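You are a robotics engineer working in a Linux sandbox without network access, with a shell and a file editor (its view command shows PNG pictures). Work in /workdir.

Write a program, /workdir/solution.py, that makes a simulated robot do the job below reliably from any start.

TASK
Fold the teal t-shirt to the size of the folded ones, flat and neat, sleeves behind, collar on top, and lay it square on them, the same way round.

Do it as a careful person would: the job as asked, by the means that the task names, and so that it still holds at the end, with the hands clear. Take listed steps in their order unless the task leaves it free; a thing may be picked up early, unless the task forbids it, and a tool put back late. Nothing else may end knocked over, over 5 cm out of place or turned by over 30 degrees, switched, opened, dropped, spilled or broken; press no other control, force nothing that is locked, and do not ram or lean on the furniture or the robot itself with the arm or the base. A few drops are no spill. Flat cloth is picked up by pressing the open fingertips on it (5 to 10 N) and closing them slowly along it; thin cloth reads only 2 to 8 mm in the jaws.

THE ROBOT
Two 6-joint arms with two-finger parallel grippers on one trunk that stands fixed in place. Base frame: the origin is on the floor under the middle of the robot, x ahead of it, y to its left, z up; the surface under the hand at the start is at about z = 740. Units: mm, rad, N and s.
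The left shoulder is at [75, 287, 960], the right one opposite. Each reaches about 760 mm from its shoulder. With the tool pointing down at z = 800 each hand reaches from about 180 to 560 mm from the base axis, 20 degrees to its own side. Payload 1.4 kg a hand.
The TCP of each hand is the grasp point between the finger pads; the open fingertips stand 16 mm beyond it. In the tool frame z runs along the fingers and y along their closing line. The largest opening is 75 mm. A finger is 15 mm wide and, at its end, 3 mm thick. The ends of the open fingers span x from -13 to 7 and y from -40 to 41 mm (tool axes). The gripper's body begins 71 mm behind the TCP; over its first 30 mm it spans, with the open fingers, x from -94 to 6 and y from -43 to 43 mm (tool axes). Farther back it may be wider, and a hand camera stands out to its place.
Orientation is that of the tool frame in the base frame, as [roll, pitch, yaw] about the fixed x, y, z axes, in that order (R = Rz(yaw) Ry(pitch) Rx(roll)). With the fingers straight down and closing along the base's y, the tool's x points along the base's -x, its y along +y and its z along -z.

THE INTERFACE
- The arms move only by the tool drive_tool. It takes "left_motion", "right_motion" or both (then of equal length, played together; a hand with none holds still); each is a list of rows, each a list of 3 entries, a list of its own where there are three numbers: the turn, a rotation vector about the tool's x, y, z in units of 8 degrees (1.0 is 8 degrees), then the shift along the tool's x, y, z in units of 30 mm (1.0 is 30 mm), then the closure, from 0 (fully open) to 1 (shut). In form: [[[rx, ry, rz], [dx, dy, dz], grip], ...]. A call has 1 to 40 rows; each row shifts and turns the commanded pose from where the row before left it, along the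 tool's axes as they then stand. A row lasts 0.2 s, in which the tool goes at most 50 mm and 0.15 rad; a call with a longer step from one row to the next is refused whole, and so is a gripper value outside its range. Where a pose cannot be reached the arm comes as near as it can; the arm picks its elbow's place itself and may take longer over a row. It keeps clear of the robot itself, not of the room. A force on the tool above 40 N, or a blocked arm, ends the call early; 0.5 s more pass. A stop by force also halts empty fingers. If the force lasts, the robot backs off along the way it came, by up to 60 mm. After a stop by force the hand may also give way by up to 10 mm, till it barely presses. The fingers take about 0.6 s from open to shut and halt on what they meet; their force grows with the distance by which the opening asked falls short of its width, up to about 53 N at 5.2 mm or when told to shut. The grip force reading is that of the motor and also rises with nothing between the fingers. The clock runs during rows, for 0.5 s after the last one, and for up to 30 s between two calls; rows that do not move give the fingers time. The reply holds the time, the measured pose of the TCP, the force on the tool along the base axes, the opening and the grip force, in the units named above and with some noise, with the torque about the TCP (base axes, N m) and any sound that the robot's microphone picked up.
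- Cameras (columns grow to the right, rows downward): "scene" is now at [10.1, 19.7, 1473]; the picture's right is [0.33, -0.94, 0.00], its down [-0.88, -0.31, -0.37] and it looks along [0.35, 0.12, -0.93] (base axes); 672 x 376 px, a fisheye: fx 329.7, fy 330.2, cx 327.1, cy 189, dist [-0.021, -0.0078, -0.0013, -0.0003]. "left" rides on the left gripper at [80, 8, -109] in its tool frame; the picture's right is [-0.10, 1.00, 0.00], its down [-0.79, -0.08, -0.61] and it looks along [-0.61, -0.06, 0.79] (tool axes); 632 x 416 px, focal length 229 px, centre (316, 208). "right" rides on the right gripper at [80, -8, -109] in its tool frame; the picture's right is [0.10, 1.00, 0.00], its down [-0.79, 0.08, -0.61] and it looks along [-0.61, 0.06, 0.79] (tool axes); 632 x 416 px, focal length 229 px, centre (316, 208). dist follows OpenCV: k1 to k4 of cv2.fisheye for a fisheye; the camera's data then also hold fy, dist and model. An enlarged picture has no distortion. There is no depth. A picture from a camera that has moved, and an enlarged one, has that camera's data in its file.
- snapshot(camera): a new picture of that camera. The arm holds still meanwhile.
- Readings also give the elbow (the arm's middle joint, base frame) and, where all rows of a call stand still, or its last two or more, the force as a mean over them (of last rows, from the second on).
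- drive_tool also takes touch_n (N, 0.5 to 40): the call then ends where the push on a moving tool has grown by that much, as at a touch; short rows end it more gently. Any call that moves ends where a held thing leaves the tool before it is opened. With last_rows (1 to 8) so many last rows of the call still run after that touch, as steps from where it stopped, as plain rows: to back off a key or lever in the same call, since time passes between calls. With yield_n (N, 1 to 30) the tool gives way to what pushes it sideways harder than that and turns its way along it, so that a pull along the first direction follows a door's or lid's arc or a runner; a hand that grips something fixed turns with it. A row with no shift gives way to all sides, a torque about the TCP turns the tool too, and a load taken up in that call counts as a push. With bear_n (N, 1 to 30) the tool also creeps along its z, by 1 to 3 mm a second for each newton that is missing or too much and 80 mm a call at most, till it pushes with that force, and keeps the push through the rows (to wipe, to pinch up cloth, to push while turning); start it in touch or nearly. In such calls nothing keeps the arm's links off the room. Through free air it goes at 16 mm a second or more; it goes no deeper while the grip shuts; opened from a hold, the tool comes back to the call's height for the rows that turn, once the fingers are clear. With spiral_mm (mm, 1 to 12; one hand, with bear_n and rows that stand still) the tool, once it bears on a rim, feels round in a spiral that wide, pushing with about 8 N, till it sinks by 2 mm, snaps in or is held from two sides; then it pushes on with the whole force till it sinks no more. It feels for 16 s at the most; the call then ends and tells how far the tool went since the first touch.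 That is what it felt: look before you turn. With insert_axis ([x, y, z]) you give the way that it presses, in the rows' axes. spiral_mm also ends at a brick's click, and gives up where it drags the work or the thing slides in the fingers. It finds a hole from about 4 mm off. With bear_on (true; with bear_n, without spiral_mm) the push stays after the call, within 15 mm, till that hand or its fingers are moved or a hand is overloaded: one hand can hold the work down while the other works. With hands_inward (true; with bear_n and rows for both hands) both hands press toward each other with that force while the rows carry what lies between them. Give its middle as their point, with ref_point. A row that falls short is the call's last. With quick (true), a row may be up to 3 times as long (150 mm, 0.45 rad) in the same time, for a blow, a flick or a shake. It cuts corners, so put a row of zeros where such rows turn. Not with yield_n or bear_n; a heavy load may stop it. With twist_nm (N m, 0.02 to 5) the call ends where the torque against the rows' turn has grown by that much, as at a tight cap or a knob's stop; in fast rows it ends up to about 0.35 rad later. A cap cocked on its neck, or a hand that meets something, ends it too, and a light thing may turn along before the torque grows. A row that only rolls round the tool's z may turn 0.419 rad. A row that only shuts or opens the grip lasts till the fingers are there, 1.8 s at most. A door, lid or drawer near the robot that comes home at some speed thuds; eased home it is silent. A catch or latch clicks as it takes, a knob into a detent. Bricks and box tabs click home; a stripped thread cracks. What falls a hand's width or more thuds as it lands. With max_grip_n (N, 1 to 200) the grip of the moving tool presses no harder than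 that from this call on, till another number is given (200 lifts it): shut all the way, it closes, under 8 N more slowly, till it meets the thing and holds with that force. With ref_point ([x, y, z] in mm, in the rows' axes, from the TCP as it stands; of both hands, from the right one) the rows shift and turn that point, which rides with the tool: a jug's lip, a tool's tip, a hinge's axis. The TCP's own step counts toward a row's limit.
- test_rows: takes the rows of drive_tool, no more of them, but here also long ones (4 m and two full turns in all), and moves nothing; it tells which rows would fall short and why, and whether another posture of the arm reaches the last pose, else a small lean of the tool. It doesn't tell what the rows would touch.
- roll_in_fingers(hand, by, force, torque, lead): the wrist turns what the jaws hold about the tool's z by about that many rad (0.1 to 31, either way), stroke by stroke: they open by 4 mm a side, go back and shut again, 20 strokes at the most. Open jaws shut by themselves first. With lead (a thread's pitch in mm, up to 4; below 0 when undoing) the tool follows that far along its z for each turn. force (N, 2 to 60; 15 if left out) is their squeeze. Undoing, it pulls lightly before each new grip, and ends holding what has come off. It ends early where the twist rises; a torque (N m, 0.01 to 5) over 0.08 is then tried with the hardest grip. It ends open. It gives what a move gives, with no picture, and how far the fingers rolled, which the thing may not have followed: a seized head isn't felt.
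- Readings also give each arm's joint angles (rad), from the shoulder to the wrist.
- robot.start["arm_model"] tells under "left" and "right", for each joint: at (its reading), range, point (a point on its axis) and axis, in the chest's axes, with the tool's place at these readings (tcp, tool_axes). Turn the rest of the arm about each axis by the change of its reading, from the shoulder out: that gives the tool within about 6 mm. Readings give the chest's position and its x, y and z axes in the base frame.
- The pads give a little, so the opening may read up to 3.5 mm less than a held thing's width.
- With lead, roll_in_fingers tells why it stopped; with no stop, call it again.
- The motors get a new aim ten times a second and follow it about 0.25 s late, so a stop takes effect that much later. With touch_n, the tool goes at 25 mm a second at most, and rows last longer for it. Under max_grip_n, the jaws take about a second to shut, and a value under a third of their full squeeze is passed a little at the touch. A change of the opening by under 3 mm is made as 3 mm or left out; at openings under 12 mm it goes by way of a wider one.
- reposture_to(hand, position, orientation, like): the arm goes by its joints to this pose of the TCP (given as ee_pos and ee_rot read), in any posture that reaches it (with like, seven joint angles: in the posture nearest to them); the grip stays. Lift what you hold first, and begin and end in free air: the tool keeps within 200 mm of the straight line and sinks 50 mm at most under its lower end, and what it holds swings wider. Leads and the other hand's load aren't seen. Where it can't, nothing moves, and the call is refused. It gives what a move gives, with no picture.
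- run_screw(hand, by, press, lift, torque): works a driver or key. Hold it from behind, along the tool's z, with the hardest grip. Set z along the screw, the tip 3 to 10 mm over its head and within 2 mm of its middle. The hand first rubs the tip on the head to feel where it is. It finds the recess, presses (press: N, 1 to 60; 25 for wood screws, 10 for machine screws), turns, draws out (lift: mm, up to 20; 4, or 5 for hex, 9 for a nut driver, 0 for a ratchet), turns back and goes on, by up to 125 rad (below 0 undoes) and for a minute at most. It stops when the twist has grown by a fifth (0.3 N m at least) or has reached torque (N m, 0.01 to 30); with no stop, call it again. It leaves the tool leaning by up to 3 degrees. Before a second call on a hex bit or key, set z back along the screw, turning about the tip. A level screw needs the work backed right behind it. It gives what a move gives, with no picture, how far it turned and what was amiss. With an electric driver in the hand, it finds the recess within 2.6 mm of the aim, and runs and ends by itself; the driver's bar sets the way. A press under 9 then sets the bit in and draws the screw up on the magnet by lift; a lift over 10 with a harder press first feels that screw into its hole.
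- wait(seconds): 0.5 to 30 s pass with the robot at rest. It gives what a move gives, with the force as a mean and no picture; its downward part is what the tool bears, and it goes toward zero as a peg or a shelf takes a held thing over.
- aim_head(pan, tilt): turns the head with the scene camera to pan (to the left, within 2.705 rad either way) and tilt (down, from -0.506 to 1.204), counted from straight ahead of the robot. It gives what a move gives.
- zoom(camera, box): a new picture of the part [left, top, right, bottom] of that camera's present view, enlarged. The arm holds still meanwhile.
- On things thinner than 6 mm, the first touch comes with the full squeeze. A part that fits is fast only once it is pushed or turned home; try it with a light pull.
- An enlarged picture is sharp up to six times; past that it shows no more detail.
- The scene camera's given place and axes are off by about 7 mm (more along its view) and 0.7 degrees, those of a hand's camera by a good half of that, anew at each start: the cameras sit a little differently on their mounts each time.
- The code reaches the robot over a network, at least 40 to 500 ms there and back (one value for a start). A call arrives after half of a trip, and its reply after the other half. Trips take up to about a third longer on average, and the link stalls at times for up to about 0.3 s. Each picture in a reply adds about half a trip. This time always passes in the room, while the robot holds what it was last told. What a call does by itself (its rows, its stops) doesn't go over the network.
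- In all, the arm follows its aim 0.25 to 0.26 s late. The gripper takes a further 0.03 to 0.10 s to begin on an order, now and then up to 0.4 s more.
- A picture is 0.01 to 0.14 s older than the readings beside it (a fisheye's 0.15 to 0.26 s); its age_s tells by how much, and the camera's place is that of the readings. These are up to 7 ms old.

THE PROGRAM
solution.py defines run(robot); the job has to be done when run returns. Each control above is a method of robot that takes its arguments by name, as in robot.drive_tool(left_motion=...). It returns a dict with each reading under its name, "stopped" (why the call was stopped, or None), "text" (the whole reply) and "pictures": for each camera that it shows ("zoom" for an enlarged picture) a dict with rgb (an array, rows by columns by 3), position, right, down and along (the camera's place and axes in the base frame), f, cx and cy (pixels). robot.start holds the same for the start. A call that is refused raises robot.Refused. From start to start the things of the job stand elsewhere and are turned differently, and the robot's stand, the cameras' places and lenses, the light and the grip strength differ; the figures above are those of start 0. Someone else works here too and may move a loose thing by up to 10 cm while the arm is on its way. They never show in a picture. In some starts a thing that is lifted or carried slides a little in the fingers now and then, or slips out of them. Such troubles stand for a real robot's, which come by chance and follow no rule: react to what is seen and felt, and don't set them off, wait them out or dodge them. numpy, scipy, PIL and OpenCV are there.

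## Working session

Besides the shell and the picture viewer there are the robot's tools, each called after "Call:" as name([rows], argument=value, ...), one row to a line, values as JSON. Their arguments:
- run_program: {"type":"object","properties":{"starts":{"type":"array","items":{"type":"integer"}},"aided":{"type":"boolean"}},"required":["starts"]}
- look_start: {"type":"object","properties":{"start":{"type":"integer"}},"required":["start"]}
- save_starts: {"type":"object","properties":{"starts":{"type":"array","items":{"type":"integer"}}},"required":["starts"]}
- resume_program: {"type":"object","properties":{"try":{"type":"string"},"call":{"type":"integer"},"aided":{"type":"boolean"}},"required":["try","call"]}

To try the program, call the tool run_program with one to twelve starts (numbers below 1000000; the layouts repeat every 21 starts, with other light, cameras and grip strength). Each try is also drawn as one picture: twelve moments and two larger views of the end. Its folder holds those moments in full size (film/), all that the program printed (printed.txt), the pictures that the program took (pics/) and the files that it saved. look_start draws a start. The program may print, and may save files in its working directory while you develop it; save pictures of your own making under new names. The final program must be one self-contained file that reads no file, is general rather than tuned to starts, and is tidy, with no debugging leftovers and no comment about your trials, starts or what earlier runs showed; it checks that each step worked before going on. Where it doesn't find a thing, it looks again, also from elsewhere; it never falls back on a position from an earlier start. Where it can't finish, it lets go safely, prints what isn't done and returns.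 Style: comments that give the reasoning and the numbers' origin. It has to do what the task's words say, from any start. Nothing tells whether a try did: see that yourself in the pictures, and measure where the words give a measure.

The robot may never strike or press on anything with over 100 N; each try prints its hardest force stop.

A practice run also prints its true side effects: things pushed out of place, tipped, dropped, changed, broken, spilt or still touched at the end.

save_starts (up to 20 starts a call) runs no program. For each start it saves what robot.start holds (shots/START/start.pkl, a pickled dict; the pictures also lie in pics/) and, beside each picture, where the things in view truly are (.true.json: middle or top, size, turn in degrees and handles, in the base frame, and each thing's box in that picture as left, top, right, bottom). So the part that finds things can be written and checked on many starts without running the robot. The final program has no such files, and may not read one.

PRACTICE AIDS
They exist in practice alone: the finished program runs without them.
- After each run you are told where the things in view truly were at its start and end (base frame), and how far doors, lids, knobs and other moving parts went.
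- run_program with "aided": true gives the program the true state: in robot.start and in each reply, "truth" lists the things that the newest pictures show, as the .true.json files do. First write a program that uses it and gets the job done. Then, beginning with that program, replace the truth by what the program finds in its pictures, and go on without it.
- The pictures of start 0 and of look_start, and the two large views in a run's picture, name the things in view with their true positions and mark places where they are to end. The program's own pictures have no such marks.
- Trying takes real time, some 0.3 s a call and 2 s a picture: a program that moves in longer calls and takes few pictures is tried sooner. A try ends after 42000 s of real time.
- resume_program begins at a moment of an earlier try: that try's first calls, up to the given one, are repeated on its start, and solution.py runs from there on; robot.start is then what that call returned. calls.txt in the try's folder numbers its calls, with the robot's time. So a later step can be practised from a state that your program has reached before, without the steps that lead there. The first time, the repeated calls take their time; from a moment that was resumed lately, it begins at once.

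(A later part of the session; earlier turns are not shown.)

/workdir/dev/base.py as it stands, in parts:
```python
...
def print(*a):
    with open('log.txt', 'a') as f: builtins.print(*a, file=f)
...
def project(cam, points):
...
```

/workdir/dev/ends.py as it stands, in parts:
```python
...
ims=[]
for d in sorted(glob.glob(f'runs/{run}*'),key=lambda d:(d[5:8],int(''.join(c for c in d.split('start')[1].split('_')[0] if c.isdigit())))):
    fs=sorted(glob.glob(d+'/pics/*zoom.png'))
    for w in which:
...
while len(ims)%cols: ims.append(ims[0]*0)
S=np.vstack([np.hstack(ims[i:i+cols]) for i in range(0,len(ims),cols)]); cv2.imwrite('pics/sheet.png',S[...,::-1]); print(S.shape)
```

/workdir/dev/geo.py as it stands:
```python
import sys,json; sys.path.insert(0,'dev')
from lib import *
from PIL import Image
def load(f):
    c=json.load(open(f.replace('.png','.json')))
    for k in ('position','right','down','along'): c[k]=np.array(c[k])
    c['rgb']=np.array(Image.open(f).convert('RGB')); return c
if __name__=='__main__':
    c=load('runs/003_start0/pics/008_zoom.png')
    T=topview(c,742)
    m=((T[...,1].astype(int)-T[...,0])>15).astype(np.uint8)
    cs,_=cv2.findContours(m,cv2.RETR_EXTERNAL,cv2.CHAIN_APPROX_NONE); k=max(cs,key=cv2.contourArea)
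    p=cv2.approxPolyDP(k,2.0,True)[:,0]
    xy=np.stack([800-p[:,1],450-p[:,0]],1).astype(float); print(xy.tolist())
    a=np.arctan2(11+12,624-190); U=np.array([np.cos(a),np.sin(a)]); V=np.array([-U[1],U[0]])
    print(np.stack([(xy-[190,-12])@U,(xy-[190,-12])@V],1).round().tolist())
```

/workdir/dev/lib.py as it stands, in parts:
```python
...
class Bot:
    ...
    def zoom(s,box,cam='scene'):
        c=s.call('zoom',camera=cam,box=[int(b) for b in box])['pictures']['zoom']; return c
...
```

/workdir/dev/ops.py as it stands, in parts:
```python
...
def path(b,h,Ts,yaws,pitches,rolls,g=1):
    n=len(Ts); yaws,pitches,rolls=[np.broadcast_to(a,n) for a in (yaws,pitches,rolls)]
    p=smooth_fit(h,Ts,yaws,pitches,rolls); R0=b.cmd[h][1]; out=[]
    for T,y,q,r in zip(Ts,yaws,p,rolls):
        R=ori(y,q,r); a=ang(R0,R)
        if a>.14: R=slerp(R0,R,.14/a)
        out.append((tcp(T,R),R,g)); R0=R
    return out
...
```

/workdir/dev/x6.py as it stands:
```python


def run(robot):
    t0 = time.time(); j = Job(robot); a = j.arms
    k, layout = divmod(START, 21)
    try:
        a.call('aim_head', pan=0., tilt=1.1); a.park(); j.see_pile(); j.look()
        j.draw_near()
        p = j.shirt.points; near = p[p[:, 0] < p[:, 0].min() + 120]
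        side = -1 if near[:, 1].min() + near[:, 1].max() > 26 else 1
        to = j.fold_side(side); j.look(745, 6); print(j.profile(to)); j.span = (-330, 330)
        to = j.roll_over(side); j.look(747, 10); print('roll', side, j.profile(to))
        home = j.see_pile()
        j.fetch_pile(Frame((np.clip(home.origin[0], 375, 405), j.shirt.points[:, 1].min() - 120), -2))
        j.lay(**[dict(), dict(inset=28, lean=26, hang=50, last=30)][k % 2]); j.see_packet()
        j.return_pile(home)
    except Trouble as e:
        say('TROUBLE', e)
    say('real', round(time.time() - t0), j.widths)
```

```bash
cd /workdir; for s in 26 29 39 45 48 56 57 64 70 126; do echo "== $s"; sed -n '/strip/,$p' runs/022_start$s/log.txt | grep -E 'strip|packet|return|now|!|pushed|table' | sed 's/  */ /g; s/\[ /[/g; s/\.\( \|\]\)/\1/g' | cut -c1-175; done
```

```text
== 26
 strip [206.9 29.3 0 ] -1.6 u -4 435 v -83:83 -86:86 -88:89 -88:88 -83:84 sun [[304.6 2 ]]
 ! stopped in row 11 (right hand): the held thing left the tool; the commanded pose is now the measured one
 packet top 121.0 bottom -91.0 far [-106 97] mid [-101 89] near [-69 88] sun [[9 -13]]
 packet top 121.0 bottom -88.0 far [-112 95] mid [-106 89] near [-94 83] sun [[8 -19]]
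 packet top 121.0 bottom -99.0 far [-112 95] mid [-107 89] near [-102 82] sun [[10 -20]]
 return -51 -287 19
[91 t=211] table | r 374,-52,746 a87,-17,-2 e0,0,0 r0,0,0 F0,0,1 w75.0
[92 t=218] pushed | r 361,-372,748 a104,-25,-0 e-2,-0,-3 r-0,-1,-2 F1,3,3 w75.0
 packet top 163.0 bottom -73.0 far [-115 80] mid [-99 89] near [-81 65] sun [[35 -30]]
 pile now [375.8 -470.1 -2.5] miss [32.7 6.7 -17.8] fit 6.4
 return -83 -7 18
[99 t=232] table | r 538,-479,743 a-2,12,-2 e0,0,0 r0,0,0 F-6,2,0 w40.0
[100 t=235] pushed | r 423,-467,749 a-3,-10,1 e1,5,-2 r1,0,-1 F6,-0,1 w40.0
 packet top 143.0 bottom -85.0 far [-103 84] mid [-116 78] near [-115 63] sun [[26 -36]]
 pile now [310.7 -477.8 2.8] miss [17.9 -11.3 5.3] fit 5.1
 return -18 6 12
== 29
 strip [263 -29.7 0 ] 0.9 u -3 443 v -85:90 -87:86 -90:88 -91:92 -89:90 sun [[307.5 -5.1]]
 ! stopped in row 10 (left hand): the held thing left the tool; the commanded pose is now the measured one
 packet top 133.0 bottom -43.0 far [-118 96] mid [-118 90] near [-108 86] sun []
 packet top 122.0 bottom -86.0 far [-110 118] mid [-110 112] near [-100 99] sun []
 packet top 122.0 bottom -97.0 far [-110 119] mid [-110 112] near [-94 100] sun [[5 2]]
 return 82 -90 20
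[98 t=216] table | r 409,-96,751 a88,-24,0 e0,0,0 r0,0,0 F3,6,10 w74.4
[99 t=219] pushed | r 401,-222,744 a94,-24,0 e-1,-1,-7 r-0,0,-0 F2,2,-2 w74.4
 packet top 133.0 bottom -86.0 far [-93 135] mid [-93 126] near [-77 118] sun [[15 17]]
 pile now [414.2 -312.5 5.1] miss [8.6 17.6 0.2] fit 1.4
 return 72 -26 14
[105 t=233] table | r 404,-173,745 a95,-24,-0 e0,0,0 r0,0,0 F-0,0,1 w74.4
[106 t=234] pushed | r 399,-232,748 a96,-24,1 e-4,-2,-3 r-0,1,-1 F1,3,-0 w74.7
 packet top 131.0 bottom -97.0 far [-94 130] mid [-94 124] near [-77 125] sun [[7 19]]
 pile now [415.9 -320.2 2.4] miss [-0.7 18.4 -4.5] fit 1.4
 return 72 -15 16
[113 t=249] table | r 269,-331,756 a93,-1,-18 e0,0,0 r0,0,0 F0,1,2 w0.0
[114 t=252] pushed | r 375,-320,752 a92,-0,-19 e2,2,1 r-0,-1,-0 F-3,-0,1 w0.0
 packet top 51.0 bottom -148.0 far [-56 118] mid [-110 121] near [-109 111] sun [[-56 2]]
 pile now [-81.1 -241.4 98.2] miss [-568.6 75.8 95.8] fit 0.0
 return -171 -550 -80
 ! right hand out of reach, approached as far as the arm can: row 24 (row 24: the arm would meet the robot's body; short by 40.0 mm and 0.122 rad)
 ! stopped in row 24 (right hand): the arm was blocked (arm near the robot's body); the commanded pose is now the measured one
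== 39
 strip [209.1 23.1 0 ] 1.8 u -17 429 v -97:90 -96:90 -83:87 -84:82 -85:80 sun [[290.3 -2.5]]
 packet top 123.0 bottom -94.0 far [-118 108] mid [-117 103] near [-97 91] sun [[-7 -22]]
 packet top 123.0 bottom -93.0 far [-116 114] mid [-113 111] near [-92 95] sun [[-8 -16]]
 packet top 123.0 bottom -104.0 far [-116 113] mid [-113 111] near [-97 95] sun [[-7 -17]]
 return -77 -176 -2
[93 t=216] table | r 362,-66,748 a88,-25,1 e0,0,0 r0,0,0 F3,6,7 w74.5
[94 t=221] pushed | r 362,-267,745 a87,-24,0 e-1,2,-6 r0,0,0 F2,2,-2 w74.8
 packet top 113.0 bottom -109.0 far [-113 121] mid [-113 119] near [-91 106] sun [[-14 -10]]
 pile now [353.9 -369.4 -5.9] miss [-6 8.1 -2.5] fit 1.9
 return -70 -13 2
[100 t=235] table | r 523,-387,748 a-5,2,-1 e0,0,0 r0,0,0 F-1,0,1 w39.7
[101 t=238] pushed | r 414,-373,748 a-6,-10,1 e1,3,-3 r1,-0,-0 F5,-1,3 w39.7
 packet top 142.0 bottom -80.0 far [-117 116] mid [-109 110] near [-94 97] sun [[14 -14]]
 pile now [306.6 -360.8 -8.1] miss [22.6 1.4 -2.1] fit 1.6
 return -22 -18 5
[107 t=249] table | r 468,-383,747 a-8,-9,0 e0,0,0 r0,0,0 F0,0,2 w39.7
[108 t=250] pushed | r 408,-373,747 a-8,-11,0 e-6,3,-4 r1,1,-0 F3,1,-1 w39.7
 packet top 135.0 bottom -89.0 far [-119 115] mid [-113 110] near [-98 94] sun [[6 -17]]
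 pile now [298.9 -358.8 -9 ] miss [13.8 -1.1 -0.9] fit 1.5
 return -13 -19 6
== 45
 strip [210.2 28.4 0 ] 1.1 u -9 437 v -97:89 -86:86 -83:85 -89:82 -76:80 sun [[304.2 7.4]]
 ! stopped in row 10 (left hand): the held thing left the tool; the commanded pose is now the measured one
 ! stopped in row 13 (right hand): the held thing left the tool; the commanded pose is now the measured one
 packet top 144.0 bottom -32.0 far [-46 132] mid [-31 119] near [76 87] sun [[40 41]]
 packet top 140.0 bottom -60.0 far [-93 104] mid [-86 95] near [-49 43] sun []
 packet top 135.0 bottom -63.0 far [-96 93] mid [-91 91] near [-45 47] sun []
 packet top 135.0 bottom -91.0 far [-96 93] mid [-91 91] near [-50 45] sun []
 return 26 -280 17
[106 t=245] table | r 403,-45,743 a87,-15,-2 e0,0,0 r0,0,0 F3,4,2 w74.8
[107 t=252] pushed | r 395,-360,753 a103,-25,-1 e0,-0,2 r-1,-1,-1 F-0,4,6 w74.8
== 48
 strip [207 29.8 0 ] -2.4 u -4 446 v -94:95 -95:95 -95:93 -89:88 -82:86 sun [[309.8 -12.3]]
 packet top 122.0 bottom -95.0 far [-110 110] mid [-106 105] near [-96 94] sun [[-2 -24]]
 packet top 118.0 bottom -96.0 far [-110 108] mid [-107 104] near [-97 96] sun []
 packet top 118.0 bottom -115.0 far [-110 108] mid [-108 104] near [-101 95] sun [[-4 -24]]
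 return -21 -210 -13
[89 t=191] table | r 378,-63,743 a88,-24,1 e0,0,0 r0,0,0 F2,3,-1 w74.8
[90 t=196] pushed | r 371,-302,753 a75,-25,0 e-5,-2,2 r-1,0,-1 F2,5,5 w74.8
 packet top 85.0 bottom -145.0 far [-98 115] mid [-96 125] near [-87 122] sun [[-36 -6]]
 pile now [-23.2 -22.1 -15.9] miss [-395.7 386 -1.4] fit 0.0
 return 467 -268 1
 ! right hand out of reach, approached as far as the arm can: row 26 (row 26: the arm would meet the robot's body; short by 34.0 mm and 0.052 rad)
== 56
 strip [200 -36.2 0 ] 0.2 u -0 434 v -88:97 -90:89 -91:90 -91:91 -90:92 sun [[299.1 -3.6]]
 ! stopped in row 11 (left hand): the held thing left the tool; the commanded pose is now the measured one
 ! stopped in row 1 (left hand): the held thing left the tool; the commanded pose is now the measured one
 ! stopped in row 1 (right hand): the held thing left the tool; the commanded pose is now the measured one
 packet top 123.0 bottom -60.0 far [-90 111] mid [-86 107] near [-84 96] sun [[12 -16]]
 packet top 119.0 bottom -61.0 far [-100 96] mid [-96 92] near [-90 86] sun [[9 -25]]
 packet top 118.0 bottom -107.0 far [-100 96] mid [-98 92] near [-100 87] sun [[8 -27]]
 return -60 -125 -10
[101 t=237] table | r 376,-105,749 a88,-23,-0 e0,0,0 r0,0,0 F-1,-1,1 w75.0
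[102 t=241] pushed | r 382,-266,753 a80,-25,0 e1,-1,2 r-1,1,0 F2,5,6 w75.0
 packet top 99.0 bottom -126.0 far [-86 107] mid [-86 106] near [-81 105] sun [[-12 -14]]
 pile now [353.5 -353.9 -13.3] miss [-17.8 18.3 -2.9] fit 0.9
 return -37 -26 2
[109 t=257] table | r 387,-218,750 a77,-24,0 e0,0,0 r0,0,0 F-1,0,2 w75.0
[110 t=258] pushed | r 365,-273,749 a78,-24,1 e-4,-0,-2 r-0,1,-0 F1,1,-1 w75.0
 packet top 120.0 bottom -105.0 far [-87 106] mid [-84 107] near [-78 109] sun [[9 -12]]
 pile now [351.1 -363.1 -16.2] miss [3.6 16 -4.7] fit 1.0
 return -36 -18 5
[116 t=270] table | r 512,-408,750 a-15,-1,-0 e0,0,0 r0,0,0 F2,-0,1 w40.0
[117 t=272] pushed | r 438,-391,752 a-16,-11,-1 e-4,-2,1 r-0,1,0 F3,-1,3 w40.0
 packet top 150.0 bottom -73.0 far [-98 94] mid [-99 90] near [-100 86] sun [[44 -28]]
 pile now [348.6 -362.6 -16.2] miss [31.8 -9.5 -0 ] fit 1.1
 return -33 -18 5
[124 t=284] table | r 507,-410,750 a-16,-2,0 e0,0,0 r0,0,0 F-1,0,1 w40.0
[125 t=286] pushed | r 435,-389,749 a-16,-12,-0 e-7,0,-2 r0,2,0 F4,-1,-0 w40.0
 packet top 150.0 bottom -73.0 far [-98 95] mid [-99 90] near [-99 86] sun [[44 -28]]
 pile now [348.5 -362.6 -16.2] miss [31.9 -9.3 0 ] fit 1.1
== 57
 strip [228.2 12.6 0 ] 3.8 u -11 433 v -94:88 -82:87 -81:82 -83:80 -77:76 sun [[303.8 6.2]]
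 packet top 125.0 bottom -70.0 far [-106 117] mid [-106 108] near [-90 98] sun []
 packet top 120.0 bottom -57.0 far [-112 106] mid [-112 96] near [-96 91] sun []
 packet top 118.0 bottom -103.0 far [-112 106] mid [-112 97] near [-95 92] sun [[17 -15]]
 return -29 -299 13
[104 t=242] table | r 379,-56,757 a92,-25,0 e0,0,0 r0,0,0 F1,2,7 w74.9
[105 t=249] pushed | r 391,-389,744 a102,-24,-0 e-3,1,-7 r-0,-0,-1 F1,3,1 w75.0
 packet top 168.0 bottom -58.0 far [-129 92] mid [-125 86] near [-105 54] sun [[61 -35]]
 pile now [431.7 -495 15.1] miss [45.3 2.9 1.5] fit 4.4
 return -72 16 -2
[112 t=264] table | r 593,-454,746 a15,19,-6 e0,0,0 r0,0,0 F-6,1,1 w40.0
[113 t=267] pushed | r 497,-477,748 a14,-0,-1 e10,3,-3 r1,-2,-1 F-6,2,0 w40.0
 packet top 131.0 bottom -97.0 far [-111 104] mid [-112 105] near [-96 104] sun [[24 -19]]
 pile now [369.7 -502.4 10 ] miss [7.8 11.5 -5.1] fit 4.0
 return -11 6 4
== 64
 strip [197.9 -37.8 0 ] 1.5 u -10 424 v -84:84 -83:85 -84:82 -85:85 -84:88 sun [[293.6 -5.3]]
 packet top 124.0 bottom -42.0 far [-107 137] mid [-104 107] near [-81 67] sun []
 packet top 124.0 bottom -58.0 far [-120 137] mid [-110 109] near [-75 75] sun []
 packet top 121.0 bottom -99.0 far [-118 136] mid [-111 108] near [-85 86] sun [[5 -24]]
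 return -97 -49 3
[96 t=200] table | r 377,-98,749 a86,-23,0 e0,0,0 r0,0,0 F-0,0,1 w74.7
[97 t=202] pushed | r 368,-180,750 a88,-25,1 e-3,-0,-1 r-1,1,-0 F2,4,2 w74.7
 packet top 124.0 bottom -103.0 far [-101 154] mid [-93 123] near [-62 109] sun [[4 -4]]
 pile now [367.9 -268.1 -4.6] miss [0.5 21.1 -3.1] fit 0.8
 return -96 -21 3
[104 t=218] table | r 378,-128,750 a85,-24,0 e0,0,0 r0,0,0 F0,0,1 w74.7
[105 t=220] pushed | r 369,-181,749 a86,-25,1 e-3,-1,-2 r-1,1,-1 F2,2,-2 w74.7
 packet top 123.0 bottom -101.0 far [-100 155] mid [-93 122] near [-63 108] sun [[5 -4]]
 pile now [367.8 -269 -5 ] miss [1.6 20.2 -1.9] fit 0.8
 return -95 -21 3
[112 t=235] table | r 379,-129,750 a85,-24,0 e0,0,0 r0,0,0 F-0,-0,2 w74.7
[113 t=236] pushed | r 369,-184,748 a86,-25,1 e-3,-3,-3 r-1,1,-0 F2,2,-0 w74.7
 packet top 123.0 bottom -102.0 far [-103 152] mid [-95 119] near [-65 106] sun [[5 -6]]
 pile now [367.1 -271.8 -5.7] miss [1.1 18 -2.2] fit 0.9
 return -95 -19 4
[120 t=250] table | r 536,-287,750 a-5,6,1 e0,0,0 r0,0,0 F-5,-0,2 w39.7
[121 t=253] pushed | r 402,-279,748 a-5,-10,-1 e-0,-3,-3 r-1,0,1 F4,-1,1 w39.7
== 70
 strip [293.5 -24.5 0 ] -1.9 u -4 430 v -88:74 -82:89 -80:80 -81:91 -76:72 sun [[304.5 -12.1]]
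 ! stopped in row 13 (left hand): the held thing left the tool; the commanded pose is now the measured one
 packet top 122.0 bottom -100.0 far [-101 84] mid [-101 85] near [-96 85] sun []
 packet top 125.0 bottom -97.0 far [-95 109] mid [-95 102] near [-91 93] sun []
 packet top 124.0 bottom -119.0 far [-96 109] mid [-96 102] near [-93 93] sun [[12 -12]]
 return 45 -54 -11
[97 t=244] table | r 412,-89,752 a88,-24,-0 e0,0,0 r0,0,0 F4,8,10 w74.9
[98 t=246] pushed | r 418,-175,743 a85,-24,0 e0,0,-8 r0,0,-0 F2,3,-2 w74.9
 packet top 118.0 bottom -123.0 far [-87 116] mid [-88 112] near [-82 106] sun [[8 -2]]
 pile now [406.2 -273.7 -7.8] miss [-3.3 10.3 -2.4] fit 0.6
 return 50 -5 -5
[104 t=263] table | r 263,-259,751 a82,-3,-13 e0,0,0 r0,0,0 F-0,0,1 w0.0
[105 t=265] pushed | r 342,-264,749 a82,0,-18 e-1,1,-2 r0,-0,-0 F-2,-1,1 w0.0
 packet top 111.0 bottom -131.0 far [-99 104] mid [-99 101] near [-94 93] sun [[2 -14]]
 pile now [443.5 -280.6 -10.2] miss [-11.9 -0.2 -2.4] fit 0.5
 return 12 -2 -2
== 126
 strip [203.8 16.8 0 ] 2.0 u -5 443 v -111:97 -90:97 -93:95 -92:90 -90:86 sun [[314.1 -1.5]]
 packet top 123.0 bottom -59.0 far [-110 106] mid [-113 98] near [-114 88] sun []
 packet top 120.0 bottom -102.0 far [-104 121] mid [-104 116] near [-99 104] sun []
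 packet top 120.0 bottom -118.0 far [-104 121] mid [-104 116] near [-98 103] sun [[-1 -6]]
 return -40 -204 19
[103 t=230] table | r 380,-69,753 a88,-25,1 e0,0,0 r0,0,0 F-4,-1,7 w74.6
[104 t=236] pushed | r 376,-306,747 a103,-24,1 e-1,0,-4 r0,1,-0 F1,2,-0 w74.7
 packet top 160.0 bottom -81.0 far [-96 133] mid [-102 119] near [-107 110] sun [[35 -4]]
 pile now [410 -398.4 15.8] miss [34.8 14.8 2.7] fit 2.8
 return -76 7 2
[110 t=249] table | r 573,-354,748 a17,8,-3 e0,0,0 r0,0,0 F-7,0,1 w39.7
[111 t=252] pushed | r 471,-377,748 a15,-8,1 e9,7,-3 r1,-2,-1 F2,2,3 w39.7
 packet top 128.0 bottom -113.0 far [-104 125] mid [-104 114] near [-102 112] sun [[-0 -9]]
 pile now [341 -416.5 13.4] miss [4 2.5 -2.4] fit 2.9
 return -5 6 4
```

```bash
cd /workdir && cat > dev/packets.py <<'E'
import sys,glob,os,re; sys.path.insert(0,'dev')
from geo import load,project
import numpy as np, cv2
# packets.py run first count scale : the zooms from index `first` (counted after the strip's), one row of tries per column
run,first,count,sc=sys.argv[1],int(sys.argv[2]),int(sys.argv[3]),float(sys.argv[4]); cols=[]; H=int(300*sc)
for d in sorted(glob.glob(f'runs/{run}*'),key=lambda d:(d[5:8],int(d.split('start')[1].split('_')[0]))):
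    fs=[f for f in sorted(glob.glob(d+'/pics/*zoom.png'))]
    k=[i for i,f in enumerate(fs) if abs(load(f)['along'][1]+.3)<.2 and load(f)['along'][1]<-.17]
    if not k: continue
    fs=fs[k[0]:]; col=[]
    for w in range(first,first+count):
        if not -len(fs)<=w<len(fs): col.append(np.zeros((H,H,3),np.uint8)); continue
        c=load(fs[w])
        def tv(x0,x1,y0,y1,sc):
            X,Y=np.meshgrid(np.arange(x1,x0,-1/sc),np.arange(y1,y0,-1/sc),indexing='ij')
            uv=project(c,np.stack([X,Y,X*0+795],-1)).astype(np.float32)
            return cv2.remap(c['rgb'],uv[...,0],uv[...,1],cv2.INTER_LINEAR),X,Y
        im,X,Y=tv(150,800,-750,100,.3); m=im[...,1].astype(int)+im[...,2]>2.4*im[...,0]+10
        x,y=round(X[m].mean()),round(Y[m].mean())
        im=cv2.resize(tv(x-150,x+150,y-150,y+150,sc)[0],(H,H)); im=np.ascontiguousarray((255*(im/255.)**.75).astype(np.uint8))
        cv2.putText(im,d[9:].replace('start','')+'/'+os.path.basename(fs[w])[:3],(3,14),0,.45,(255,0,0),1); col.append(im)
    cols.append(np.vstack(col))
n=int(sys.argv[5]) if len(sys.argv)>5 else len(cols)
while len(cols)%n: cols.append(cols[0]*0)
S=np.vstack([np.hstack(cols[i:i+n]) for i in range(0,len(cols),n)]); cv2.imwrite('pics/sheet.png',S[...,::-1]); print(S.shape)
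E
python3 dev/packets.py 022 0 5 .65
```

```text
Traceback (most recent call last):
  File "/workdir/dev/packets.py", line 24, in <module>
    while len(cols)%n: cols.append(cols[0]*0)
          ~~~~~~~~~^~
ZeroDivisionError: integer modulo by zero
```

View /workdir/pics/sheet.png

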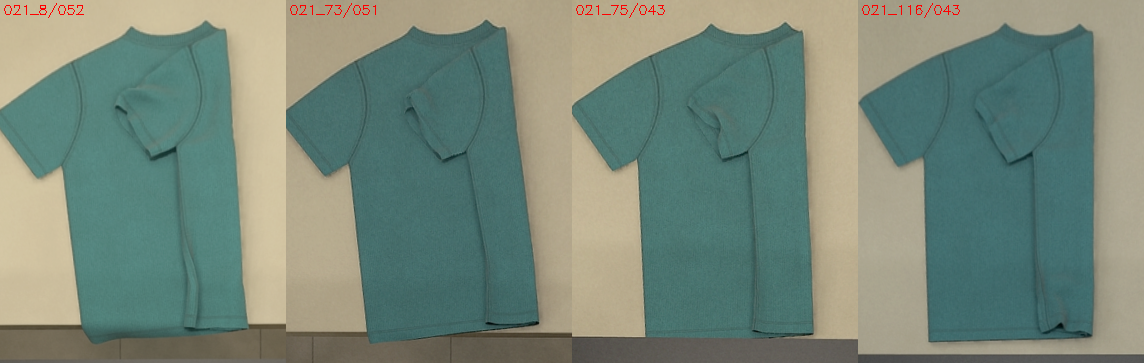

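```bash
cd /workdir; ls; ls dev; wc -l dev/base.py dev/job.py dev/x6.py
```

```text
__pycache__
dev
pics
runs
shots
solution.py
start0
al.py
base.py
coll.py
crop.py
ends.py
geo.py
job.py
job_019.py
kin.py
lay.py
lib.py
mk.sh
old
ops.py
packets.py
sheet.py
tops.py
x1.py
x2.py
x3.py
x4.py
x5.py
x6.py
  391 dev/base.py
  304 dev/job.py
   19 dev/x6.py
  714 total
```

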